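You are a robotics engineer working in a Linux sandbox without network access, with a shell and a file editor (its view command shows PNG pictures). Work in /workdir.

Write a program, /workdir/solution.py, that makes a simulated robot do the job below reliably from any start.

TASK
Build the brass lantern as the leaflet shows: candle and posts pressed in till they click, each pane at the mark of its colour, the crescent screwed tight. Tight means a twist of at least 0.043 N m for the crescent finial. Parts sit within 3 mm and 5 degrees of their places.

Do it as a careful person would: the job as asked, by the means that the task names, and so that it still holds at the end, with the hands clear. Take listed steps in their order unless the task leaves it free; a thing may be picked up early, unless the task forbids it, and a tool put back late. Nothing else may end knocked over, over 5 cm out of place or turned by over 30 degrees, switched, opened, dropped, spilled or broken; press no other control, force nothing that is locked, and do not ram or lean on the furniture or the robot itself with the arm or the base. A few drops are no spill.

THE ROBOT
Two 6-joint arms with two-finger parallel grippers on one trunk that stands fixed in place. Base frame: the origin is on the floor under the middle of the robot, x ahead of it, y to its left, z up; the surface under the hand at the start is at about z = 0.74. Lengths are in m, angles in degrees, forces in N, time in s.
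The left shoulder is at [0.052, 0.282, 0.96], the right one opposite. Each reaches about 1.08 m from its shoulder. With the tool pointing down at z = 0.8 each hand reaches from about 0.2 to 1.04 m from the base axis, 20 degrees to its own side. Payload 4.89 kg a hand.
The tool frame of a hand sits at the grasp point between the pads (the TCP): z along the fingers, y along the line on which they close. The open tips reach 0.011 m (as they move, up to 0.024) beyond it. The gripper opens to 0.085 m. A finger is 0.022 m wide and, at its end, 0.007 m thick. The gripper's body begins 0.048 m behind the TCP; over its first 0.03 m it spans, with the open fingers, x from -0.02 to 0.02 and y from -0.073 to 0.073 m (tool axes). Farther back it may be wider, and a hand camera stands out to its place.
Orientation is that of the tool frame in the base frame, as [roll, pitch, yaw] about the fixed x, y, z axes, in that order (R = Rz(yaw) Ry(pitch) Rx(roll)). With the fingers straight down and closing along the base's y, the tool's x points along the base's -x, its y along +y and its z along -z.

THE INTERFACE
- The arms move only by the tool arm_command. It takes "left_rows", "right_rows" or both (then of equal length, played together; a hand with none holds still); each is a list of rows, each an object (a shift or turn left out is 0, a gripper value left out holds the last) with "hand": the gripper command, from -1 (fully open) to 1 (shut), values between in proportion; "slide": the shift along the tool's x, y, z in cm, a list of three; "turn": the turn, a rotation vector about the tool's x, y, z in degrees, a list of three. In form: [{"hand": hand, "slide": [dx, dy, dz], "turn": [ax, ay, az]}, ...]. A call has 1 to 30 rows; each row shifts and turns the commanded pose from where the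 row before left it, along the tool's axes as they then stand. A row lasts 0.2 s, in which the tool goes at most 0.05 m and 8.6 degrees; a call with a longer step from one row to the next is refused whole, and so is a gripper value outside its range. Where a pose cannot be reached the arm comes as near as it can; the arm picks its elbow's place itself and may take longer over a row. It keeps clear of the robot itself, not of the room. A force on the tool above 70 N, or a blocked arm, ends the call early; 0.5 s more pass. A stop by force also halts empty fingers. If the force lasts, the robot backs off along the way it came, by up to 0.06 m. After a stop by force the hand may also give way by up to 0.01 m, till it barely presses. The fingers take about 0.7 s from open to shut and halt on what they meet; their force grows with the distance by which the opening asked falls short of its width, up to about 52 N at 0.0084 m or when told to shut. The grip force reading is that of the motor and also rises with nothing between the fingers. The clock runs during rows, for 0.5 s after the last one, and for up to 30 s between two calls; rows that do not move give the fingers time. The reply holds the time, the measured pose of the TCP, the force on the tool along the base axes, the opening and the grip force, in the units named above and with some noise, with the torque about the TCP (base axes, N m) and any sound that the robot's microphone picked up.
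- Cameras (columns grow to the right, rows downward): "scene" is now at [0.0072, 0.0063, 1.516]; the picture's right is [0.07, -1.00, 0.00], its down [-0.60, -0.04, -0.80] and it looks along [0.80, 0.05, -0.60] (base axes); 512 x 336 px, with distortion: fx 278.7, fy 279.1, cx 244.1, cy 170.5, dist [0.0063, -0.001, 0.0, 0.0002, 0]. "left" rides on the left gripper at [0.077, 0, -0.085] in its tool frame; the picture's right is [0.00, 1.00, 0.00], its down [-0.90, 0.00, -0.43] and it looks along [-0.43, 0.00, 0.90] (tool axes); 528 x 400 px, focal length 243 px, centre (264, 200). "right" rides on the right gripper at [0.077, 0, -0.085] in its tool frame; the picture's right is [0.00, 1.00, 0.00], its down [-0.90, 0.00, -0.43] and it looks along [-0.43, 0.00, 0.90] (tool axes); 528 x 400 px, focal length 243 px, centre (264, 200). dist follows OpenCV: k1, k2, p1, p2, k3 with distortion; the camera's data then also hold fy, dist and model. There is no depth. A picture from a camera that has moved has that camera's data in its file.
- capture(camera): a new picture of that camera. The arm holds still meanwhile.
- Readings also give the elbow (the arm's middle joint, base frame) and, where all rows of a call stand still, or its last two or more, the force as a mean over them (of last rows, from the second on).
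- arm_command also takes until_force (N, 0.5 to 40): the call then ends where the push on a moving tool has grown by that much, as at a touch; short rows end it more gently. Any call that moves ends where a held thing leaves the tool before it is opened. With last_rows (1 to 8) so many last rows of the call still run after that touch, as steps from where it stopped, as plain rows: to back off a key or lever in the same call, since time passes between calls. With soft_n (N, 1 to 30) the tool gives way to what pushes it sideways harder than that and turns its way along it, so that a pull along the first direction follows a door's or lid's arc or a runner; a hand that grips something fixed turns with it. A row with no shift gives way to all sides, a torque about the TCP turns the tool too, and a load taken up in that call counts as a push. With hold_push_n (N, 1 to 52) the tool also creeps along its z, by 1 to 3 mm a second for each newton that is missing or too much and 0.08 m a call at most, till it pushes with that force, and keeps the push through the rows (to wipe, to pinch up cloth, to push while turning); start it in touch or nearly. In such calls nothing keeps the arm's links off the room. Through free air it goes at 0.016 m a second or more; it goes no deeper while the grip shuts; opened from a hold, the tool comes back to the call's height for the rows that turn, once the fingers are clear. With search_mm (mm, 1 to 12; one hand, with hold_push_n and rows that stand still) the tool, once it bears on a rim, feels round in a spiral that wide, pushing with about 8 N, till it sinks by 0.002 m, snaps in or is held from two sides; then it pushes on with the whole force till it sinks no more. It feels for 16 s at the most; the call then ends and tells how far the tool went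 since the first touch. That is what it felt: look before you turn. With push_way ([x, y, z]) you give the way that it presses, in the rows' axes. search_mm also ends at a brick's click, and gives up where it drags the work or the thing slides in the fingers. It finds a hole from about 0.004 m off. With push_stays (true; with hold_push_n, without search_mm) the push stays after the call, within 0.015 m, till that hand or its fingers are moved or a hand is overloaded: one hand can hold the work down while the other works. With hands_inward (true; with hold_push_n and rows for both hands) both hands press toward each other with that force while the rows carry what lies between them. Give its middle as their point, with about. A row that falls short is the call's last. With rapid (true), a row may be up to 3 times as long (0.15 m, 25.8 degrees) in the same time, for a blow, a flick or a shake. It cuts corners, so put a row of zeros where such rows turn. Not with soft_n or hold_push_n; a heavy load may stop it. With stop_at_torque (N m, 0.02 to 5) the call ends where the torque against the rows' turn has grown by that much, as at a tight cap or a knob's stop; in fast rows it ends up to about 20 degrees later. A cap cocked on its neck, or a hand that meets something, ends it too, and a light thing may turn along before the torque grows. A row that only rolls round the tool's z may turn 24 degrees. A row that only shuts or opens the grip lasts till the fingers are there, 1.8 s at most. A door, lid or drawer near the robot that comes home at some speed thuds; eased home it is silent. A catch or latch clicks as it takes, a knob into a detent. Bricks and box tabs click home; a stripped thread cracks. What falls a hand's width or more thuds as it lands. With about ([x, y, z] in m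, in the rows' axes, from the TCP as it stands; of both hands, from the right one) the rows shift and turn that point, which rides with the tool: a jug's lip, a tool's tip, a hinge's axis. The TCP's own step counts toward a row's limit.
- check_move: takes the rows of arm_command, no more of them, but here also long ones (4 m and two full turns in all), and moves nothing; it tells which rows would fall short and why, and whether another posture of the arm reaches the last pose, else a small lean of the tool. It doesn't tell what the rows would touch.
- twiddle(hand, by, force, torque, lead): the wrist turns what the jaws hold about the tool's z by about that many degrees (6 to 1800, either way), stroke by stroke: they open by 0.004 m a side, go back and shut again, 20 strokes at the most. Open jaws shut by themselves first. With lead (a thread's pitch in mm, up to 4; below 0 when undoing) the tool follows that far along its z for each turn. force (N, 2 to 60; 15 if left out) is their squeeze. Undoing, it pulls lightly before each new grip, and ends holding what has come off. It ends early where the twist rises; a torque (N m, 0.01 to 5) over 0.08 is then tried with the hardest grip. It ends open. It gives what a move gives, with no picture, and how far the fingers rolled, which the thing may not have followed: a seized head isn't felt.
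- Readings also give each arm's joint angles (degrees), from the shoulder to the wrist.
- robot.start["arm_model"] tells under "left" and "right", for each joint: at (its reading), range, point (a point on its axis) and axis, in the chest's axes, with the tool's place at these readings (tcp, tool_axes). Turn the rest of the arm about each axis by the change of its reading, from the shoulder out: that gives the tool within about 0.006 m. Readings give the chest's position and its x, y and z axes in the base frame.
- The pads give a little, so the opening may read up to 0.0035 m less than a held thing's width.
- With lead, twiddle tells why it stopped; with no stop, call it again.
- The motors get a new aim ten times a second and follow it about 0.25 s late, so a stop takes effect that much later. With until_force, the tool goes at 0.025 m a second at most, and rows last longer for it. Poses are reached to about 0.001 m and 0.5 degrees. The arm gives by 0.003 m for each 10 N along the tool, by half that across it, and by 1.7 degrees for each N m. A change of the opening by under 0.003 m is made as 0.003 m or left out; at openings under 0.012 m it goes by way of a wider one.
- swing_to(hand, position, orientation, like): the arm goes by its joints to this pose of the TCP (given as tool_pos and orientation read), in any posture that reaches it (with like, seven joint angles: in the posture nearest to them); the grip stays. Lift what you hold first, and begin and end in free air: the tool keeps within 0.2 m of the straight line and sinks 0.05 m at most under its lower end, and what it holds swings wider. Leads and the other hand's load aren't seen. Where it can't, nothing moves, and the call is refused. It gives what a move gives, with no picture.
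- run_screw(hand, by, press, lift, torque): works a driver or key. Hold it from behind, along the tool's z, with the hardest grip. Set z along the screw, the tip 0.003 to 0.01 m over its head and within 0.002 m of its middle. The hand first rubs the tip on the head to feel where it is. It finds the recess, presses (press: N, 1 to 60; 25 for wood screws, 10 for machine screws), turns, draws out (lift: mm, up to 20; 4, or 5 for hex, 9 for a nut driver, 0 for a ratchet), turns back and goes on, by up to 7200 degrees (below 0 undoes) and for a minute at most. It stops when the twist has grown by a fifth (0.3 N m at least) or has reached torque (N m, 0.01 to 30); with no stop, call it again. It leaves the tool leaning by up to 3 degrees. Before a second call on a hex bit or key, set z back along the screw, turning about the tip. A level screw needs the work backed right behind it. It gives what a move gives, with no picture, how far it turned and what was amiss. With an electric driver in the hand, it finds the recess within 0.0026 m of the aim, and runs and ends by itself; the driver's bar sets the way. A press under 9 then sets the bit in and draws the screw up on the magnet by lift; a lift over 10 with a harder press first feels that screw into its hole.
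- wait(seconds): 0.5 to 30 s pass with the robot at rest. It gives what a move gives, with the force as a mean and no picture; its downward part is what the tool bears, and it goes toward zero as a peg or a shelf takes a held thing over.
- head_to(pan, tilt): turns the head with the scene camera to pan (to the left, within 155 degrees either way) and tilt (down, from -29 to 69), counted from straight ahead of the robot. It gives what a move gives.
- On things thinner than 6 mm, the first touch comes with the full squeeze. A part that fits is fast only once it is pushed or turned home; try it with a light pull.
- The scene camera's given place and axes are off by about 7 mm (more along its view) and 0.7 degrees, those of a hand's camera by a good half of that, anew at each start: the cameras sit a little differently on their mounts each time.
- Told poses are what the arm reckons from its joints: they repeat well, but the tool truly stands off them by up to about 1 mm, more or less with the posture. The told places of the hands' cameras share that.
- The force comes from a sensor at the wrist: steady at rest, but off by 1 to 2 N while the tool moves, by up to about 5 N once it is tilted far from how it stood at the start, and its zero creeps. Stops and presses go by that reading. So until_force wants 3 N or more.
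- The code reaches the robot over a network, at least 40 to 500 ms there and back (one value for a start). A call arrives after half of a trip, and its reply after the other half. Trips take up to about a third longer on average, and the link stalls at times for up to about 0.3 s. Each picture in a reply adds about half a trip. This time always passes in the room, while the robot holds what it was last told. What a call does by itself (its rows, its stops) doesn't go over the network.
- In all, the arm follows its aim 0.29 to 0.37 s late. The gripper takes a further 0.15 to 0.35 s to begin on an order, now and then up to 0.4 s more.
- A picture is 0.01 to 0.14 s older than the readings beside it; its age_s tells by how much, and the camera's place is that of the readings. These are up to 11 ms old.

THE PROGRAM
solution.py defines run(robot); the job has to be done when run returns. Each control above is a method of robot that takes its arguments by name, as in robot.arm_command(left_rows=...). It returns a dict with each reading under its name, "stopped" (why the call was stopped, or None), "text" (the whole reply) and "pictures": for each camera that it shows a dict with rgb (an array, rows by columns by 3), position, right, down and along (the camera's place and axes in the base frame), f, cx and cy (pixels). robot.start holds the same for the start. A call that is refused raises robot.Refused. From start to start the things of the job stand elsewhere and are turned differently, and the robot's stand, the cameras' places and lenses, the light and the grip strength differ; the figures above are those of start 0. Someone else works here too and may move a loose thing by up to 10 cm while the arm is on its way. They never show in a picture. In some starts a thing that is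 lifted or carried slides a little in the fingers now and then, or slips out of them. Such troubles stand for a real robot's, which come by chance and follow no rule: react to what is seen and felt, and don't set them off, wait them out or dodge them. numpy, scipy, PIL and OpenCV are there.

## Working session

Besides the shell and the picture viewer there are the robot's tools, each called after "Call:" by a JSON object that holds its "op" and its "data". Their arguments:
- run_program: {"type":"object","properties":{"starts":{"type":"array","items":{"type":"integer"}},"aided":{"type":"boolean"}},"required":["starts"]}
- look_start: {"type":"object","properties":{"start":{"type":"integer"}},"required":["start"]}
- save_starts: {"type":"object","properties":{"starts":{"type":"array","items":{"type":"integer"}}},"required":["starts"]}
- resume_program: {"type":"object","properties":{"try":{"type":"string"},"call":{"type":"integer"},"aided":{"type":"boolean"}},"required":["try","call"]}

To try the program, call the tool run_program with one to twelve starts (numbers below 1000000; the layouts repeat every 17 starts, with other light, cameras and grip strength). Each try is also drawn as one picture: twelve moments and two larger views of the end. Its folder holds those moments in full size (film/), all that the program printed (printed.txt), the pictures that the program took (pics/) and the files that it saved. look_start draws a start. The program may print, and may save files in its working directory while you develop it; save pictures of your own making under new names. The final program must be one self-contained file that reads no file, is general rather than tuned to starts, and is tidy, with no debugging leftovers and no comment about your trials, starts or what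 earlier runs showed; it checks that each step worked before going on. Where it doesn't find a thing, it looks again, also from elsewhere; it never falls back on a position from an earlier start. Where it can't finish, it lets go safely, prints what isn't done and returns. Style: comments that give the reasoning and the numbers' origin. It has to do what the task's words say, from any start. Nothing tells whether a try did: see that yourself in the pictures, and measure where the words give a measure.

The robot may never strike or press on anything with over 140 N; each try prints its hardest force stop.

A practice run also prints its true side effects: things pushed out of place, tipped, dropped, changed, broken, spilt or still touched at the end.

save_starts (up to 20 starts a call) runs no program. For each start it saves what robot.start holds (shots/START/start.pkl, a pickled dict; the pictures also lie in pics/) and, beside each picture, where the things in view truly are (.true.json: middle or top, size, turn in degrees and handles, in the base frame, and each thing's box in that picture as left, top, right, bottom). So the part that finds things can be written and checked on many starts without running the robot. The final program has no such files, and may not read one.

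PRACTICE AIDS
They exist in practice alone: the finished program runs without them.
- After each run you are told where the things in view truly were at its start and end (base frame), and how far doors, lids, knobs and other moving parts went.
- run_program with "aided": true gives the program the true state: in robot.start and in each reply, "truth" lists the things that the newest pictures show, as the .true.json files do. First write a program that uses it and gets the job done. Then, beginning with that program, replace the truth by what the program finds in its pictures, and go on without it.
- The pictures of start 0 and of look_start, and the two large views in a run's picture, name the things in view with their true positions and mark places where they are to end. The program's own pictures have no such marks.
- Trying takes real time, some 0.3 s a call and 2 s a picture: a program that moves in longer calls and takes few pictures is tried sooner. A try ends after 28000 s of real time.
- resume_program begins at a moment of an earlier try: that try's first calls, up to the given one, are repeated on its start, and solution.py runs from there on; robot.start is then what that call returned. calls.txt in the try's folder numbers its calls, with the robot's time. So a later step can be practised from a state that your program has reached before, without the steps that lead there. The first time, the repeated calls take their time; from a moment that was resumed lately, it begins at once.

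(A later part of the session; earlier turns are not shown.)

```bash
cd /workdir && cat src/e_finder.py src/f_hands.py
```

```text
# ---------------------------------------------------------------------------------------------
# Finding the things
# ---------------------------------------------------------------------------------------------

# (x, y, heading, tilt, distance) of views that show the right half of the table from several sides.
TOUR = [(0.68, -0.2, 20, -10, 0.42), (0.85, -0.25, -50, 5, 0.42), (0.98, -0.3, 0, 10, 0.38),
        (0.82, -0.25, 10, 0, 0.42), (0.85, -0.15, 55, 15, 0.4), (0.82, -0.1, 100, 0, 0.42)]
SECOND_TOUR = [(0.62, -0.05, 80, -15, 0.42), (0.65, -0.38, 0, -15, 0.42), (0.9, -0.45, -20, 5, 0.38),
               (1.0, -0.3, 35, 15, 0.36), (1.0, -0.05, 20, 15, 0.34), (0.85, -0.1, -30, -5, 0.36)]
# Shares of an outline that lie on edges: a solid in its place has 0.6 to 0.9, a misplaced one mostly under 0.3.
SURE, SUPPORTED = 0.56, 0.45


class Finder:
    def __init__(self, cell):
        self.cell = cell
        self.base, post_rack, pane_rack = Thing("base"), Thing("post rack"), Thing("pane rack")
        self.posts = [Thing("post", hole, post_rack) for hole in POST_HOLES]
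        self.panes = [Thing("pane", groove, pane_rack) for groove in PANE_GROOVES]
        self.loose = {name: Thing(name) for name in ("crown", "dome", "candle", "finial")}
        cell.things = [self.base, post_rack, pane_rack, *self.loose.values(), *self.posts, *self.panes]
        for thing in cell.things:
            thing.doubted = not thing.on
        self.marks = None

    def views_from(self, arm, stations):
        """Pictures from those stations (point, heading, tilt, distance) to which there is a way."""
        views, space = [], Space(self.cell, arm)
        for point, heading, tilt, distance in stations:
            tool = viewpoint(point, heading * arm.side, tilt, distance)
            if not arm.load and space.gap_at([tool], FULL_OPENING) > TIGHT:
                with suppress(NoWay):
                    self.cell.travel(arm, tool, FULL_OPENING)
                    views.append(self.cell.look(arm))
        return views

    def tour(self, stations):
        views = []
        for arm in self.cell.arms:
            if not arm.other.load:
                self.cell.park(arm.other)
            views += self.views_from(arm, [((x, y * arm.side, TABLE), *rest) for x, y, *rest in stations])
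        return views

    def known(self):
        return [thing for thing in self.cell.things if not thing.doubted and not (thing.on and thing.on.doubted)]

    def doubted(self):
        return [thing for thing in self.cell.things if thing.doubted]

    def settle(self, thing, views, spread, span=6):
        """Fits a thing, with all that stands in it, to the nearest views, and gives the fitted guess."""
        views = sorted(views, key=lambda view: -view.shows(*view.project(thing.middle[None])).sum()
                       + np.linalg.norm(view.camera[:3, 3] - thing.middle))[:7]
        group = self.cell.group(thing)
        guess = Guess(group, spread)
        fit([guess], views, list(dict.fromkeys(self.known() + group)), span, view_spread=[1] * len(views))
        guess.support *= guess.points > 40
        return guess

    def search(self, thing, views, table_map, enough):
        """Looks for a thing in its berths and all over the table, in each way that it can rest. Unless the best
        find has enough support the thing stays doubted, but is left there for a closer look."""
        group, trials = self.cell.group(thing), [(0, 0, thing.frame, None)]
        local = [inverse(thing.frame) @ member.frame for member in group]

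        def put(frame):
            for member, within in zip(group, local):
                member.frame = frame @ within

        for rest in thing.kind.rests:
            layout = [(member.shape, rest @ within) for member, within in zip(group, local)]
            for score, spot in table_map.search(layout, thing.period if lean_of(rest) < 1 else 360):
                put(spot @ rest)
                support = self.settle(thing, views, (6, 6, 0, 0, 0, 8)).support
                trials.append((score * support ** 2, support, thing.frame, None))
        for holder, berth in thing.berths:
            put(holder.frame @ berth)
            support = self.settle(thing, views, (1.5, 1.5, 1.5, 2, 2, 2)).support
            trials.append((0.5 * support ** 2 * (support > SUPPORTED), support, thing.frame, holder))
        _, support, frame, thing.on = max(trials, key=lambda trial: trial[0])
        thing.doubted = support < enough
        put(frame)

    def looks_round(self, thing, distance=0.33):
        """Pictures from several sides of the place where a thing is thought to be, by the nearer hand if it can."""
        views, point = [], thing.middle
        for arm in sorted(self.cell.arms, key=lambda arm: arm.side * point[1]):
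            if len(views) < 3:
                views += self.views_from(arm, [(point, *slant, distance) for slant in ((-35, 0), (15, 15), (75, 0), (40, 25))])
        return views

    def survey(self):
        """Finds all things, and reads the colours of the marks and panes."""
        cell = self.cell
        views = [cell.view(arm, cell.robot.start) for arm in cell.arms]
        for stations in (TOUR, None, SECOND_TOUR, None):
            unclear = self.doubted() or [self.base, self.panes[0].on]
            views += self.tour(stations) if stations else [view for thing in unclear for view in self.looks_round(thing)]
            # Big things first: they show how the cameras sit, which sharpens the map for the small ones.
            for names in (("base",), ("post rack", "pane rack", "crown", "dome"), ("candle", "finial")):
                table_map = TableMap(views, self.known())
                for thing in self.doubted():
                    if thing.name in names:
                        self.search(thing, views, table_map, SURE if stations else SUPPORTED)
                guesses = [Guess(cell.group(thing), (4, 4, 0, 0, 0, 3)) for thing in self.known() if not thing.on]
                if guesses:
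                    fit(guesses, views, self.known(), 6, mount_spread=(3, 0.4))
            if not self.doubted() and self.read_colours(views):
                cell.floor, cell.backdrop, cell.to_edge = TABLE, table_map.backdrop(cell.things), table_map.distance_to_edge()
                # The table reaches well beyond the parts, and the side wall stands beyond the table.
                cell.half_width = max(cell.half_width, 0.22 - min(thing.middle[1] for thing in cell.things))
                return
        missing = ", ".join(thing.name for thing in self.doubted())
        raise Trouble(f"not found: {missing}" if missing else "the panes' colours don't match the marks")

    def read_colours(self, views):
        def colour(frame, ys, zs):
            points = carry(frame, [(0, y * MM, z * MM) for y, z in product(ys, zs)])
            u, v = np.hstack([view.eye.true_hues(view.rgb_at(points, self.cell.things)) for view in views])
            # With wood showing through it, blue glass comes as far as (0.6, 0.3); red begins at (1.2, -0.3).
            return 0 if len(u) < 15 else RED if np.median(u) > 0.9 else BLUE if np.median(v) > -0.2 else GREEN

        marks = [colour(self.base.frame @ turn("z", 30 + 60 * side) @ shift(60.3 * MM), range(-12, 13, 4), [28])
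                 for side in range(6)]
        colours = [colour(pane.frame @ turn("z", 90), (-10, 0, 10), range(35, 90, 10)) for pane in self.panes]
        if sorted(marks) != sorted(colours) or not all(marks):
            return False
        self.marks, self.base.shape, self.base.period = marks, base_shape(tuple(marks)), 360
        for pane, stuff in zip(self.panes, colours):
            pane.colour, pane.shape = stuff, pane_shape(stuff)
        return True

    def calibrate(self):
        """Measures how each camera sits on its hand. Near and far views from several sides tell a shift from a turn."""
        for arm in self.cell.arms:
            stations = [(-50, -12, 0.2), (0, -5, 0.33), (30, 20, 0.2), (110, -12, 0.2), (70, 0, 0.28)]
            views = self.views_from(arm, [(self.base.middle, *station) for station in stations])
            if len(views) > 2 and not self.base.doubted:
                fit([Guess([self.base], (4, 4, 0, 0, 0, 3))], views, self.known(), 8, (3, 0.4), [0.3] * len(views))

    def clear_doubts(self):
        for thing in self.cell.things:
            if thing.doubted:
                try:
                    self.find_again(thing)
                finally:
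                    self.cell.floor = TABLE

    def find_again(self, thing):
        """Looks for a thing that may have moved or fallen: round where it was, and then all over the table."""
        cell, foot, views = self.cell, thing.frame[:3, 3], []
        for arm in cell.arms:
            if padded(arm.balls())[:, 2].min() < ABOVE_ALL + 0.03 and not arm.load:
                cell.park(arm)
        for stations in (None, None, TOUR, None, SECOND_TOUR, None):
            cell.floor, enough = ABOVE_ALL, SUPPORTED if views and not stations else SURE
            views += self.tour(stations) if stations else self.looks_round(thing)
            if not views:
                continue
            thing.doubted = self.settle(thing, views, (3, 3, 0, 0, 0, 3)).support < SURE + 0.1
            if thing.doubted:
                self.search(thing, views, TableMap(views, self.known()), enough)
                if thing.kind.depth and not thing.on:  # one of the small parts
                    self.choose(thing, [thing.frame] + leaning_poses(thing, views, self.known()), views, foot)
            if thing.kind.depth and not thing.on and not self.doubted():
                # Only from close by does a post's pin look other than its spike.
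                cell.floor = TABLE
                near = self.looks_round(thing, 0.17)
                self.choose(thing, [thing.frame], near if len(near) > 1 else near + views, foot)
                views += near
            if not thing.doubted:
                return
        raise Trouble(f"the {thing.name} can't be found")

    def choose(self, thing, frames, views, foot):
        """Leaves a loose part in the best fit from some poses, each tried both ways round. A pane looks the same
        both ways; it will have toppled away from where its foot came down."""
        flip, trials = shift(*thing.shape.middle) @ turn("y", 180) @ shift(*-thing.shape.middle), []
        for frame in frames:
            for thing.frame in (frame, frame @ flip):
                guess = self.settle(thing, views, (4, 4, 4, 8, 8, 8))
                likelier = np.linalg.norm(thing.frame[:2, 3] - foot[:2]) < np.linalg.norm(thing.middle[:2] - foot[:2])
                trials.append((guess.merit * (1.06 if likelier else 1), guess.support, thing.frame))
        _, support, thing.frame = max(trials, key=lambda trial: trial[0])
        thing.doubted, laid = support < SUPPORTED, thing.laid()
        if abs(carry(laid, thing.shape.corners) - carry(thing.frame, thing.shape.corners)).max() < 3 * MM:
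            thing.frame = laid

    def clear_spots(self, thing, wanted, movable=(), planned=(), pitch=7):
        """Places on the table for a thing, best first: near the wanted one, and a hand's width from the edge and
        the other things, more from tall ones. The movable things count for less, planned ones as if they were there."""
        xs, ys = np.meshgrid(TableMap.XS, TableMap.YS, indexing="ij")
        cost = 0.25 * np.hypot(xs - wanted[0], ys - wanted[1]) + 1.5 * np.maximum(0.21 - self.cell.to_edge, 0)
        cost[self.cell.to_edge < 0.11] = np.inf
        if thing is self.base:  # an arm can work on the lantern's top up to 0.84 m away, if the other can make room
            cost += 4 * np.maximum(np.hypot(xs - shoulder(1)[0], abs(ys) - shoulder(1)[1]) - 0.84, 0) + 2 * np.maximum(abs(ys) - 0.13, 0)
        for other in [*self.cell.things, *planned]:
            if not other.on and not self.cell.holder(other) and other is not thing:
                group = self.cell.group(other)
                distance = TableMap.distance_to(group)
                tall = any(member.middle[2] > TABLE + 0.03 for member in group)
                crowding = 2 * np.maximum(0.14 - distance, 0) + tall * np.maximum(0.19 - distance, 0)
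                crowding[distance < thing.shape.radius + 0.012] = np.inf
                cost += np.minimum(crowding, 0.11) if other in movable else crowding
        xs, ys, cost = (layer[::pitch, ::pitch].ravel() for layer in (xs, ys, cost))
        return [(xs[k], ys[k]) for k in np.argsort(cost) if np.isfinite(cost[k])]


# ---------------------------------------------------------------------------------------------
# Gripping, handing over and setting down
# ---------------------------------------------------------------------------------------------

BACKED = shift(z=-0.055)  # from a grasp to where the fingers are clear of the part
CLEAR = 2.5 * MM  # the least gap on the last, guarded stretch; things are known to about 1 mm
FLATTEST = 100  # the tool's least angle from pointing up, at a grip
TOUCH = 4  # N; the force reading wanders by up to 2 N while the tool moves


class Grasp:
    """The tool's pose in a part's frame. It is worked out in a frame with z up: the pads close on a point,
    and the fingertips reach past it until their lowest corner is down to a level."""

    def __init__(self, axes, point, level, width, room, upright=np.eye(4)):
        self.width, self.opening = width * MM, (width + 2 * room) * MM
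        corner = 11 * MM * abs(axes[2, 0]) + (self.opening / 2 + 7 * MM) * abs(axes[2, 1])
        self.overlap = min((point[2] - level - corner) / -axes[2, 2], 26 * MM)
        self.tool = inverse(upright) @ pose(point, axes[:3, :3]) @ shift(z=self.overlap - tip_reach(self.width))
        self.cost = (180 - lean_of(axes)) / 100 + abs(axes[2, 1])  # the straighter from above, the better


@lru_cache(None)
def top_grasps(kind):
    """The grasps with which a part can be put in."""
    point, level, width, room, steepest = kind.top_grip
    spins = range(0, 360, 60) if point[1] else range(0, 180, 180 if width < 6 else ROUND)
    tilts = np.linspace(-steepest, steepest, 2 * -(-steepest // 12) + 1)
    return [Grasp(turn("z", spin + flip) @ turn("y", tilt) @ DOWN, carry(turn("z", spin), point) * MM, level * MM, width, room)
            for spin, flip, tilt in product(spins, (0, 180), tilts)]


def side_grasps(thing):
    """Grasps across a part that lies or leans, or across a pane's edges, which gains reach as the tool can tilt.
    There are deep ones, and shallow ones for when the part lies on something."""
    if not thing.kind.side_grip or thing.period == ROUND and lean_of(thing.frame) < 15:
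        return []
    (alongs, width), axis, grasps = thing.kind.side_grip, thing.frame[:3, 2], []
    across = np.cross(UP, axis) / np.hypot(*axis[:2]) if thing.period == ROUND else thing.frame[:3, 0]
    lying = pose(axes=np.c_[axis, across, np.cross(axis, across)])
    rolls = (0, -8, 8, -15, 15, -28, 28) if thing.period == ROUND else (0, 180)
    for along, flip, roll, tilt in product(alongs, (0, 180), rolls, range(-56, 57, 14)):
        axes, point = lying @ turn("z", flip) @ turn("x", roll) @ turn("y", tilt) @ DOWN, carry(thing.frame, [0, 0, along * MM])
        for level in {max(TABLE + MM, point[2] - depth * MM) for depth in (18, 9, 3.5)} if lean_of(axes) > FLATTEST else ():
            grasps.append(Grasp(axes, point, level, width, 5.5, thing.frame))
            grasps[-1].cost += 0.3 * alongs.index(along) - 20 * grasps[-1].overlap
    return [grasp for grasp in grasps if grasp.overlap > MM]


def share(given, opening, grasp):
    """Whether a second hand can come to a grasp while the first holds the part."""
    first = padded(hand_balls(given, opening))
    return all(gap_between(first, padded(hand_balls(grasp.tool @ shift(z=-back), grasp.opening)), 0.01) > CLEAR
               for back in (0, 0.02))


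class Hands:
    def __init__(self, cell, finder):
        self.cell, self.finder = cell, finder

    def picks(self, thing, grasps):
        """The (arm, grasp) pairs that can take a thing where it is, best first."""
        def cost(option):
            arm, tool = option[0], thing.frame @ option[1].tool
            stretch = np.linalg.norm(tool[:3, 3] - shoulder(arm.side))
            return option[1].cost + 0.2 * arm.effort(tool) + 0.6 * stretch + self.cell.whim()

        spaces = {arm: Space(self.cell, arm, spared=[thing]) for arm in self.cell.arms if not arm.load}
        for arm, grasp in sorted(product(spaces, grasps), key=cost):
            tool, spaces[arm].floor = thing.frame @ grasp.tool, TABLE - CLEAR
            if lean_of(tool) > FLATTEST and spaces[arm].gap_at(
                    [tool, tool @ shift(z=-0.025), tool @ BACKED, shift(z=0.03) @ tool], grasp.opening) > CLEAR:
                yield arm, grasp

    def close_on(self, arm, thing, grasp):
        """Feels its way to a grasp and grips; backs off again unless the jaws then have the thing's width."""
        cell, goal = self.cell, thing.frame @ grasp.tool
        cell.glide(arm, goal @ shift(z=-0.045))
        cell.glide(arm, goal @ shift(z=-0.006), 0.005, until_force=TOUCH) or cell.glide(arm, goal, 0.002, until_force=TOUCH)
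        if apart(arm.tool, goal)[0] < 3 * MM:
            cell.jaws(arm, 0)
            if -3.5 * MM < arm.opening - grasp.width < 2 * MM and arm.opening > 2 * MM:  # the pads give
                # They have centred the thing and turned it square to themselves; along them it is where it was.
                x, _, z = carry(inverse(arm.tool), goal[:3, 3])
                thing.frame = arm.tool @ shift(x, 0, z) @ inverse(grasp.tool)
                arm.hold(thing)
                return True
            cell.jaws(arm, grasp.opening)
        cell.glide(arm, arm.tool @ BACKED, 0.005)
        return False

    def pick(self, arm, thing, grasp, lift=0.03):
        cell, root = self.cell, thing.on or thing
        cell.travel(arm, thing.frame @ grasp.tool @ BACKED, grasp.opening)
        view, guess = cell.look(arm), Guess(cell.group(root), (3, 3, 0, 0, 0, 2))
        fit([guess], [view], cell.things, 9, view_spread=[0.1])
        if root.doubted or (guess.points > 25 and guess.support < SUPPORTED - 0.1):
            guess.undo()
            root.doubted = True
            raise Trouble(f"the {root.name} isn't where it was")
        if not self.close_on(arm, thing, grasp):
            thing.doubted = root.doubted = True
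            raise Trouble(f"the grip missed the {thing.name}")
        cell.glide(arm, shift(z=lift) @ arm.tool, 0.006)

    def let_go(self, arm, opening):
        """The jaws first open a crack and wait, which catches a part that the pads have set swaying."""
        arm.load = None
        self.cell.command(arm, [jaw_row(min(arm.opening + 4.6 * MM, opening))] + 3 * STILL)
        self.cell.jaws(arm, opening)
        self.cell.glide(arm, arm.tool @ BACKED)

    def measure(self, arm, reference, rough, lantern=None):
        """Finds how the load sits in the hand from both cameras, in the frame that the reference arm reckons with,
        and tells whether it was made out. The pads centre it and keep it square to themselves. Most often it is
        still as it was gripped; else it has slid, which it can do only downward, or has swung between the pads."""
        cell, thing = self.cell, arm.load
        views, pivot = [cell.look(reference), cell.look(reference.other)], arm.tool @ shift(z=0.012)
        if lantern and lantern.doubted:
            raise Trouble("the base has been moved")
        expected, trials = arm.tool @ (arm.gripped if rough else arm.in_hand), []
        starts = [(0, 0, (1, 1, 0.7, 3, 4, 6) if rough else (0.7, 0.7, 0.7, 0.4, 0.4, 1))]
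        if rough:
            starts += [(slide, 0, (2, 1, 3, 3, 6, 6)) for slide in (5, 12, 19)]
            starts += [(0, swing, (3, 1, 3, 3, 6, 6)) for swing in (-10, 10, -20, 20, -32, 32)]
        flat = (1, 0.4, 1, 0.2, 1, 0.1) if arm.opening < 6 * MM else 1  # a flat part lies quite flat on the pads
        for slide, swing, spread in starts:
            thing.frame = shift(z=-slide * MM) @ pivot @ turn("y", swing) @ inverse(pivot) @ expected
            guess = Guess([thing], np.multiply(spread, flat), pivot)
            others = [Guess(cell.group(lantern), (2, 2, 0, 0, 0, 1))] if lantern else []
            fit([guess] + others, views, cell.things, 8 if rough else 4, view_spread=[0.1, 1.2])
            rise = (thing.frame @ inverse(expected) @ pivot)[2, 3] - pivot[2, 3]
            odds = 1 if not trials else 0.97 if rise < -MM else 0.8
            trials.append((odds * guess.merit, guess.points > 25 and guess.support < SUPPORTED - 0.1, thing.frame))
        _, belied, frame = max(trials, key=lambda trial: trial[0])
        thing.frame = expected if belied else frame
        arm.in_hand = inverse(arm.tool) @ thing.frame
        return not belied

    def meeting(self, giver, thing, given, grasp):
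        """A pose of the part at which the hands can meet in a V: low, and over a clear part of the table."""
        taker, one, other = giver.other, given[:3, 2], grasp.tool[:3, 2]
        up, across = -(one + other) / np.linalg.norm(one + other), (one - other) / np.linalg.norm(one - other)
        vee = inverse(pose(thing.shape.middle, np.c_[np.cross(across, up), across, up]))
        spaces = [Space(self.cell, arm, spared=[thing]) for arm in (giver, taker)]
        spots = [(x, y) for x, y in self.finder.clear_spots(thing, (0.72, 0), pitch=16) if x < 0.9 and abs(y) < 0.3]
        options = product(enumerate(spots), (0.1, 0.14, 0.19, 0.25), (0, -35, 35), (0, -20, 20))
        for (_, (x, y)), height, yaw, lean in sorted(options, key=lambda o: o[0][0] / 150 + o[1] + (abs(o[2]) + abs(o[3])) / 1000):
            frame = shift(x, y, TABLE + height) @ turn("z", yaw) @ turn("y", lean) @ turn("z", 90 - 90 * giver.side) @ vee
            tools = [[tool, tool @ BACKED] for tool in (frame @ given, frame @ grasp.tool)]
            if (all(arm.reaches(tool) for arm, pair in zip((giver, taker), tools) for tool in pair)
                    and all(space.gap_at(pair, 0.06) > 0.02 for space, pair in zip(spaces, tools))):
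                return frame
        return None

    def hand_over(self, giver, grasp, frame):
        cell, taker, thing = self.cell, giver.other, giver.load
        cell.travel(giver, frame @ inverse(giver.in_hand))
        cell.travel(taker, thing.frame @ grasp.tool @ BACKED, grasp.opening)
        if not self.measure(giver, taker, rough=True) or not share(inverse(giver.in_hand), giver.opening, grasp):
            raise Trouble(f"the {thing.name} has shifted in the {giver.name} hand")
        if not self.close_on(taker, thing, grasp):
            raise Trouble(f"the {taker.name} hand missed the {thing.name}")
        self.let_go(giver, giver.opening + 0.016)

    def set_down(self, arm, spots, places=()):
        """Sets the load in the first of the places (poses) or else spots that is in reach, so that it won't topple."""
        cell, thing = self.cell, arm.load
        space, weight, opening = Space(cell, arm), 12 if thing.name == "base" else 0, arm.opening + 0.011
        laid = thing.laid(-arm.tool[:3, 2])
        balls = hand_balls(laid @ inverse(arm.in_hand), arm.opening)
        proud = max(TABLE - (balls[:, 2] - balls[:, 3]).min(), 0)  # by how much the fingertips would meet the table first
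        for place in [*places, *(shift(*(spot - thing.middle[:2]), proud) @ laid for spot in spots if proud < 0.02)]:
            rise = 0.012 + max(carry(place, thing.shape.corners)[:, 2].min() - TABLE, 0) * 2.5  # over a rack's top
            down = place @ inverse(arm.in_hand)
            above = shift(z=rise) @ down
            if space.gap_at([above], opening, arm.cargo()) > TIGHT and space.gap_at([down @ BACKED], opening) > 0:
                # Low and straight if that is clear, so that a slip does no harm.
                way = line(arm.tool, above, 0.01)
                if Space(cell, arm, beside=arm.other.balls()).gap_at(way, arm.opening, arm.cargo()) > TIGHT - 2 * MM:
                    cell.glide(arm, above, 0.02)
                else:
                    cell.travel(arm, above)
                cell.glide(arm, shift(z=-0.004 - weight * GIVE_ALONG) @ down, 0.0015, until_force=TOUCH + weight / 2)
                self.let_go(arm, opening)
                thing.frame = place
                return
        raise Trouble(f"there is no place to set the {thing.name} down")
```

```bash
cd /workdir && cat src/g_job.py
```

```text
# ---------------------------------------------------------------------------------------------
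# The job
# ---------------------------------------------------------------------------------------------

# Where the parts' feet end up in the base's frame, felt by the hands on the finished lantern.
CANDLE_SEAT, CROWN_SEAT, DOME_SEAT, FINIAL_SEAT = (shift(z=mm * MM) for mm in (12.5, 108, 113.8, 187.8))
POST_SEATS = [turn("z", 60 * corner) @ shift(SOCKET_RADIUS, 0, 14.5 * MM) for corner in range(6)]
PANE_SEATS = [turn("z", 30 + 60 * side) @ shift(SLOT_RADIUS, 0, 12 * MM) @ turn("z", 90) for side in range(6)]
THREAD = 6.5 * MM  # the finial's way down the stud, about six turns
WORK_PLACE = (0.69, 0)  # both hands reach it from straight above, even at the finial's height
# Where to feel for a place that a part has missed (mm, mm, degrees); the lead-ins are over 1 mm wide.
FEELS = [(0, 0, 0), (1.3, 0, 0), (-1.3, 0, 0), (0, 1.3, 0), (0, -1.3, 0), (0, 0, 2), (0, 0, -2),
         (2.5, 0, 0), (-2.5, 0, 0), (1.3, 2.2, 0), (-1.3, -2.2, 0), (-1.3, 2.2, 0), (1.3, -2.2, 0)]
TRIES = 8


class Job:
    def __init__(self, robot):
        self.cell = Cell(robot)
        self.finder = Finder(self.cell)
        self.hands = Hands(self.cell, self.finder)
        self.base = self.finder.base
        self.to_do = ["base", "candle", "posts", "panes", "crown", "dome", "crescent"]

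    def persist(self, step, *args):
        """Repeats a step until it works; each try begins from what the last one left."""
        for self.cell.setbacks in range(TRIES):
            try:
                self.finder.clear_doubts()
                return step(*args)
            except Trouble as trouble:
                if self.cell.setbacks == TRIES - 1:
                    raise
                print(f"Trying again: {trouble}.")

    def build(self):
        finder, loose = self.finder, self.finder.loose
        finder.survey()
        self.persist(self.place_base)
        self.persist(finder.calibrate)
        self.done("base")
        self.add(loose["candle"], CANDLE_SEAT)
        self.done("candle")
        # The racks' near rows first, and the places farthest from the rack first, so that the hand passes over little.
        for post, seat in zip(sorted(finder.posts, key=lambda post: post.middle[0]), self.far_first(POST_SEATS, finder.posts)):
            self.add(post, POST_SEATS[seat])
        self.done("posts")
        free = self.far_first(PANE_SEATS, finder.panes)
        for pane in sorted(finder.panes, key=lambda pane: pane.middle[0]):
            side = next(side for side in free if finder.marks[side] == pane.colour)
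            free.remove(side)
            self.add(pane, PANE_SEATS[side])
        self.done("panes")
        for name, step, seat in (("crown", "crown", CROWN_SEAT), ("dome", "dome", DOME_SEAT), ("finial", "crescent", FINIAL_SEAT)):
            self.add(loose[name], seat)
            self.done(step)

    def far_first(self, seats, parts):
        rack = np.mean([part.middle for part in parts], 0)
        return sorted(range(len(seats)), key=lambda k: -np.linalg.norm((self.base.frame @ seats[k])[:3, 3] - rack))

    def add(self, thing, seat):
        thing.berths.append((self.base, seat))
        self.persist(self.install, thing, seat)

    def done(self, step):
        self.to_do.remove(step)
        print(f"Done: {step}.")

    def place_base(self):
        """Sets the base where both hands reach it and there is room round it, if need be by moving loose parts."""
        finder, loose = self.finder, list(self.finder.loose.values())
        spot = finder.clear_spots(self.base, WORK_PLACE, movable=loose)[0]
        site = Thing("base", on_table(*spot, yaw_of(self.base.frame)))
        for thing in loose:
            nearest = np.linalg.norm(carry(thing.frame, thing.shape.skin)[:, :2] - spot, axis=1).min()
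            if self.cell.holder(thing) or nearest < 0.1 + 0.03 * (thing.name == "dome"):
                self.move(thing, finder.clear_spots(thing, thing.middle[:2], planned=[site]))
                finder.clear_doubts()
        if self.cell.holder(self.base) or apart(self.base.frame, site.frame)[0] > 0.025:
            self.move(self.base, [spot] + finder.clear_spots(self.base, spot))

    def move(self, thing, spots):
        if not self.cell.holder(thing):
            arm, grasp = next(self.hands.picks(thing, top_grasps(thing.kind) + side_grasps(thing)), (None, None))
            if not arm:
                raise Trouble(f"no hand can grip the {thing.name}")
            self.hands.pick(arm, thing, grasp, lift=0.016)
        self.hands.set_down(self.cell.holder(thing), spots)
        thing.doubted = thing is not self.base  # a light part may roll or rock as the jaws open

    def approach(self, arm, thing, in_hand, seat):
        """The seat, turned as suits the arm, and the way from it to where the part is shown to the cameras.
        None if the hand has no room there."""
        kind, space = thing.kind, Space(self.cell, arm, spared=[thing])
        width, room = kind.top_grip[2] * MM, kind.top_grip[3] * MM

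        def tool_for(turned):
            return self.base.frame @ turned @ inverse(in_hand)

        def cost(turned):
            roll = arm.side * joints_for(arm.side, tool_for(turned))[5]
            return abs(roll + 140) if kind.name == "finial" else arm.effort(tool_for(turned)) + abs(roll) / 400

        for turned in sorted((seat @ turn("z", angle) for angle in range(0, 360, kind.period)), key=cost):
            tool = tool_for(turned)
            if lean_of(tool) > 135 and space.gap_at([tool, tool @ shift(z=-0.02), tool @ BACKED], width + 2 * room) > CLEAR:
                outward = self.base.frame[:3, :2] @ seat[:2, 3] if seat[:2, 3].any() else -tool[:3, 0] * [1, 1, 0]
                for aside, above in ((kind.aside, 0.02), (0.6 * kind.aside, 0.03), (0, 0.04)):
                    away = shift(*(aside * outward / np.linalg.norm(outward) + (kind.depth + above) * UP))
                    if space.gap_at([away @ tool], width, carry(in_hand, thing.shape.coarse_skin)) > (TIGHT if aside else 0):
                        return turned, away
        return None

    def handing(self, giver, thing, given, opening, seat):
        """A grasp for the other hand and a pose for handing over, or None."""
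        grasps = [grasp for grasp in top_grasps(thing.kind) if grasp.cost < 0.05 and share(given, opening, grasp)]
        # Best with the taker's jaws square to the giver's.
        for grasp in sorted(grasps, key=lambda grasp: round(abs(grasp.tool[:3, 1] @ given[:3, 1]), 1))[:4]:
            if self.approach(giver.other, thing, inverse(grasp.tool), seat):
                frame = self.hands.meeting(giver, thing, given, grasp)
                if frame is not None:
                    return grasp, frame
        return None

    def take(self, thing, seat):
        """Gets a part into a hand that can put it in: directly, by way of the other hand, or from a better place."""
        hands = self.hands
        for arm, grasp in hands.picks(thing, top_grasps(thing.kind)):
            if self.approach(arm, thing, inverse(grasp.tool), seat):
                return hands.pick(arm, thing, grasp)
        for arm, grasp in hands.picks(thing, side_grasps(thing)):
            if self.handing(arm, thing, grasp.tool, grasp.width, seat):
                return hands.pick(arm, thing, grasp)
        if thing.on:
            raise Trouble(f"no hand can bring the {thing.name} to its place")
        self.move(thing, self.finder.clear_spots(thing, WORK_PLACE))
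        raise Trouble(f"the {thing.name} had to be moved to where it can be gripped well")

    def install(self, thing, seat):
        cell = self.cell
        if not thing.home:
            if cell.holder(thing) and cell.setbacks == TRIES // 2:
                self.put_back(cell.holder(thing))
                raise Trouble(f"the {thing.name} is to be gripped anew")
            if not cell.holder(thing):
                self.take(thing, seat)
            arm = cell.holder(thing)
            if not self.approach(arm, thing, arm.in_hand, seat):
                handing = self.handing(arm, thing, inverse(arm.in_hand), arm.opening, seat)
                if not handing:
                    self.put_back(arm)
                    raise Trouble(f"the {thing.name} can't be put in as it is held")
                self.hands.hand_over(arm, *handing)
            self.insert(cell.holder(thing), thing, seat)
        if thing.kind.press and not thing.clicked:
            self.push_home(thing)
        self.check(thing)

    def watch(self, arm, tools):
        """Brings the other hand's camera to where it adds most to the arm's own, clear of the arm's coming poses.
        The load will be measured at the first two of them."""
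        cell, watcher, thing = self.cell, arm.other, arm.load
        swept = np.vstack([arm.balls(tool, arm.opening + 0.02) for tool in tools])
        space = Space(cell, watcher, spared=[thing], beside=swept)
        point = np.mean([(tool @ arm.in_hand)[:3, 3] for tool in tools[:2]], 0) + 0.03 * UP
        stations = [watcher.tool] + [viewpoint(point, heading * watcher.side, tilt, distance) for heading, tilt, distance
                                     in product((0, 30, 60, 90, 115), (20, 35), (0.23, 0.29))]
        stations = [station for station in stations if space.gap_at([station], FULL_OPENING) > 0.015]
        costs = np.array([0.25 * watcher.effort(station) + cell.whim() for station in stations])
        for tool in tools[:2]:
            thing.frame = tool @ arm.in_hand
            own = evidence(Sight(arm.eye, tool, arm.balls(tool)), thing, cell.things)
            for k, station in enumerate(stations):
                sight = Sight(watcher.eye, station, np.vstack([arm.balls(tool), watcher.balls(station, FULL_OPENING)]))
                costs[k] += 0.5 * vagueness(own + evidence(sight, thing, cell.things), thing)
        thing.frame = arm.tool @ arm.in_hand
        for k in np.argsort(costs):
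            if k == 0 and stations[0] is watcher.tool or cell.go(watcher, stations[k]):
                if watcher.opening < FULL_OPENING - 3 * MM:
                    cell.jaws(watcher, FULL_OPENING)
                return
        cell.park(watcher)

    def insert(self, arm, thing, seat):
        """Measures the load beside its place and again just over it, lowers it in, and lets go."""
        cell, hands, kind = self.cell, self.hands, thing.kind
        approach = self.approach(arm, thing, arm.in_hand, seat)
        if not approach:
            raise Trouble(f"the {thing.name} can't be put in as it is held")
        (seat, away), poised, screwed = approach, shift(z=kind.depth + 0.006), kind.name == "finial"

        def tool_at(offset, feel=np.eye(4)):
            return offset @ self.base.frame @ seat @ feel @ inverse(arm.in_hand)

        cell.travel(arm, tool_at(away))
        self.watch(arm, [arm.tool, tool_at(poised), tool_at(np.eye(4)) @ BACKED]
                   + [tool_at(np.eye(4)) @ turn("z", roll) for roll in range(0, 360, 45 if screwed else 360)])
        if not hands.measure(arm, arm, True, self.base) and cell.setbacks < 3:  # in the end the touch has to tell
            raise Trouble(f"the {thing.name} can't be made out in the hand")
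        cell.glide(arm, tool_at(away))
        if cell.glide(arm, tool_at(poised), 0.005, until_force=TOUCH):
            cell.glide(arm, tool_at(away), 0.005)
            raise Trouble(f"the {thing.name} met something on the way to its place")
        hands.measure(arm, arm, False, self.base)
        # A first miss more likely comes of a slide in the fingers, which calls for measuring anew.
        for x, y, twist in FEELS if cell.setbacks else FEELS[:1]:
            feel = shift(x * MM, y * MM) @ turn("z", twist)
            cell.trim(arm, tool_at(poised, feel), arm.in_hand[:3, 3])
            thing.home, thing.clicked = self.press(arm, tool_at(shift(z=THREAD * screwed), feel), bool(kind.press))
            if thing.home:
                break
            cell.glide(arm, shift(z=max(tool_at(poised)[2, 3] - arm.tool[2, 3], 0.005)) @ arm.tool, 0.004)
        else:
            cell.glide(arm, shift(z=0.012) @ arm.tool, 0.004)
            raise Trouble(f"the {thing.name} didn't go in")
        if screwed:
            self.screw(arm)
        thing.on, thing.frame = self.base, thing.frame if screwed else self.base.frame @ seat
        hands.let_go(arm, (kind.top_grip[2] + 2 * kind.top_grip[3]) * MM)

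    def press(self, arm, seated, clicks):
        """Lowers the tool toward its seated pose, giving way sideways. Tells whether the part got down into
        its place, and whether it clicked."""
        cell = self.cell
        cell.command(arm, STILL)
        rest, cell.heard = arm.force, []
        cell.glide(arm, shift(z=-0.002) @ seated, 0.0012, until_force=TOUCH)
        cell.command(arm, STILL)
        for _ in range(30):
            push, height = arm.force - rest, arm.tool[2, 3] - seated[2, 3]
            clicked = any("snap" in sound for sound in cell.heard)
            # Heights are known to about 2 mm, an unclicked part stands 1.5 mm high, and the rims are 8 to 16 mm up.
            # A click takes up to 45 N; on a rim 8 N are enough to know.
            down = height < (5.5 if clicks else 3) * MM and push[2] > 2
            if (clicked or push[2] > 48 if clicks else down) or height < -0.01 or push[2] > 8 and not down:
                break
            sideways = np.clip(GIVE_ACROSS * push[:2], -MM, MM) * (abs(push[:2]) > 1)
            sink = 2.5 if push[2] < 1 else 1.8 if clicks and down else 1
            cell.follow(arm, [shift(*sideways, -sink * MM) @ arm.tool], settle=True)
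        push = arm.force - rest
        cell.follow(arm, [shift(*GIVE_ACROSS * push[:2], GIVE_ALONG * max(push[2] - 1.5, 0)) @ arm.tool], settle=True)
        return down or clicked, clicked

    def push_home(self, thing):
        """Presses a part in with the fingertips on its shoulder, for when it slides in the grip before it clicks."""
        cell, (level, opening) = self.cell, thing.kind.press
        grasps = [Grasp(turn("z", spin) @ turn("y", tilt) @ DOWN, (0, 0, (level + 0.5) * MM), level * MM, opening, 7)
                  for spin, tilt in product(range(0, 360, ROUND), (0, 12, -12))]
        arm, grasp = next(self.hands.picks(thing, grasps), (None, None))
        if not arm:
            raise Trouble(f"no hand can press on the {thing.name}")
        seated = thing.frame @ grasp.tool
        cell.travel(arm, seated @ BACKED, grasp.opening)
        cell.glide(arm, seated @ shift(z=-0.004), 0.005, until_force=TOUCH)
        cell.jaws(arm, opening * MM)
        thing.clicked = self.press(arm, seated, True)[1]
        cell.glide(arm, arm.tool @ shift(z=-0.003))
        self.hands.let_go(arm, grasp.opening)
        if not thing.clicked:
            raise Trouble(f"the {thing.name} didn't click")

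    def check(self, thing):
        """Makes sure by both cameras that the part has stayed where the hand felt it go in."""
        cell, place = self.cell, thing.frame
        lantern = Guess([other for other in cell.group(self.base) if other is not thing], (2, 2, 0, 0, 0, 1))
        part, within = Guess([thing], (1, 1, 1, 2, 2, 3), shift(*place[:3, 3])), inverse(self.base.frame) @ place
        fit([part, lantern], [cell.look(arm) for arm in cell.arms], cell.things, 6)
        off = np.linalg.norm(thing.middle - carry(self.base.frame @ within, thing.shape.middle))
        if thing.clicked:
            thing.frame = self.base.frame @ within
        elif thing.name != "finial" and part.points > 40 and (off > 4.5 * MM or part.support < 0.25):
            thing.home, thing.doubted = False, part.support < SUPPORTED
            raise Trouble(f"the {thing.name} isn't seen in its place")
        return off, part.support

    def screw(self, arm):
        """Turns the finial down with a light push till it is tight. If it tightens too soon, or not at all,
        it has not taken the thread well and is taken off again."""
        cell, finial = self.cell, arm.load
        stud, finial.home = shift(*finial.frame[:3, 3]), False
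        # The first stroke is long and goes round the nut's own axis, so that the thread takes before the hand lets go.
        turns = [stud @ turn("z", -angle) @ inverse(stud) @ arm.tool for angle in np.arange(7, 130 - arm.roll, 7)]
        stopped, strokes = cell.follow(arm, turns, hold_push_n=2, stop_at_torque=0.08), 0
        while not (stopped and self.is_tight(arm)) and strokes < 24:
            if arm.roll > 110:
                self.regrip(arm, stud, -1)
                strokes += 1
            stopped = cell.command(arm, [{"turn": [0, 0, 10]}] * max(round((130 - arm.roll) / 10), 1), hold_push_n=2, stop_at_torque=0.08)
        # A sound thread takes 11 half turns after the first stroke.
        if 6 < strokes < 24:
            finial.home = True
            return
        for _ in range(strokes + 3 if strokes < 24 else 0):
            if arm.roll < 0:
                self.regrip(arm, stud, 1)
            cell.command(arm, [{"turn": [0, 0, -10]}] * 15, hold_push_n=1)
        cell.glide(arm, shift(z=0.02) @ arm.tool, 0.004)
        raise Trouble("the finial didn't run down its thread")

    def regrip(self, arm, stud, way):
        """The open jaws roll by half a turn, come upright over the stud, and meet the crescent's faces again."""
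        cell, finial, arm.load = self.cell, arm.load, None
        cell.jaws(arm, 0.045)
        upright = shift(*stud[:2, 3], arm.tool[2, 3]) @ turn("z", yaw_of(arm.tool @ DOWN)) @ DOWN
        cell.command(arm, [{"turn": [0, 0, 20 * way]}] * 9)
        cell.glide(arm, upright @ turn("z", 180))
        finial.frame = arm.tool @ inverse(top_grasps(finial.kind)[0].tool)
        arm.hold(finial)
        cell.jaws(arm, 0)

    def is_tight(self, arm):
        """Inches on through the dome's play. 0.12 N m is well over the 0.043 asked and over the sensor's noise."""
        self.cell.command(arm, STILL * 2)
        slack = arm.torque[2]
        for _ in range(14):
            self.cell.command(arm, [{"turn": [0, 0, 1]}] + STILL)
            if arm.torque[2] - slack > 0.12:
                return True
        return False

    def put_back(self, arm):
        """Sets the load down: in its rack if it has one, else on a clear spot."""
        thing = arm.load
        places = [holder.frame @ berth @ turn("z", angle) for holder, berth in thing.berths if holder is not self.base
                  for angle in range(0, 360, thing.period)]
        places.sort(key=lambda place: arm.effort(place @ inverse(arm.in_hand)))
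        self.hands.set_down(arm, self.finder.clear_spots(thing, thing.middle[:2]), places)
        thing.doubted = True

    def stand_clear(self):
        for arm in self.cell.arms:
            with suppress(Trouble):
                if arm.load:
                    self.put_back(arm)
        for arm in self.cell.arms:
            with suppress(Trouble):
                self.cell.park(arm)


def run(robot):
    job = Job(robot)
    try:
        job.build()
    except (Trouble, robot.Refused) as trouble:
        print(f"Giving up: {trouble}. Not done: {', '.join(job.to_do)}.")
    job.stand_clear()
```

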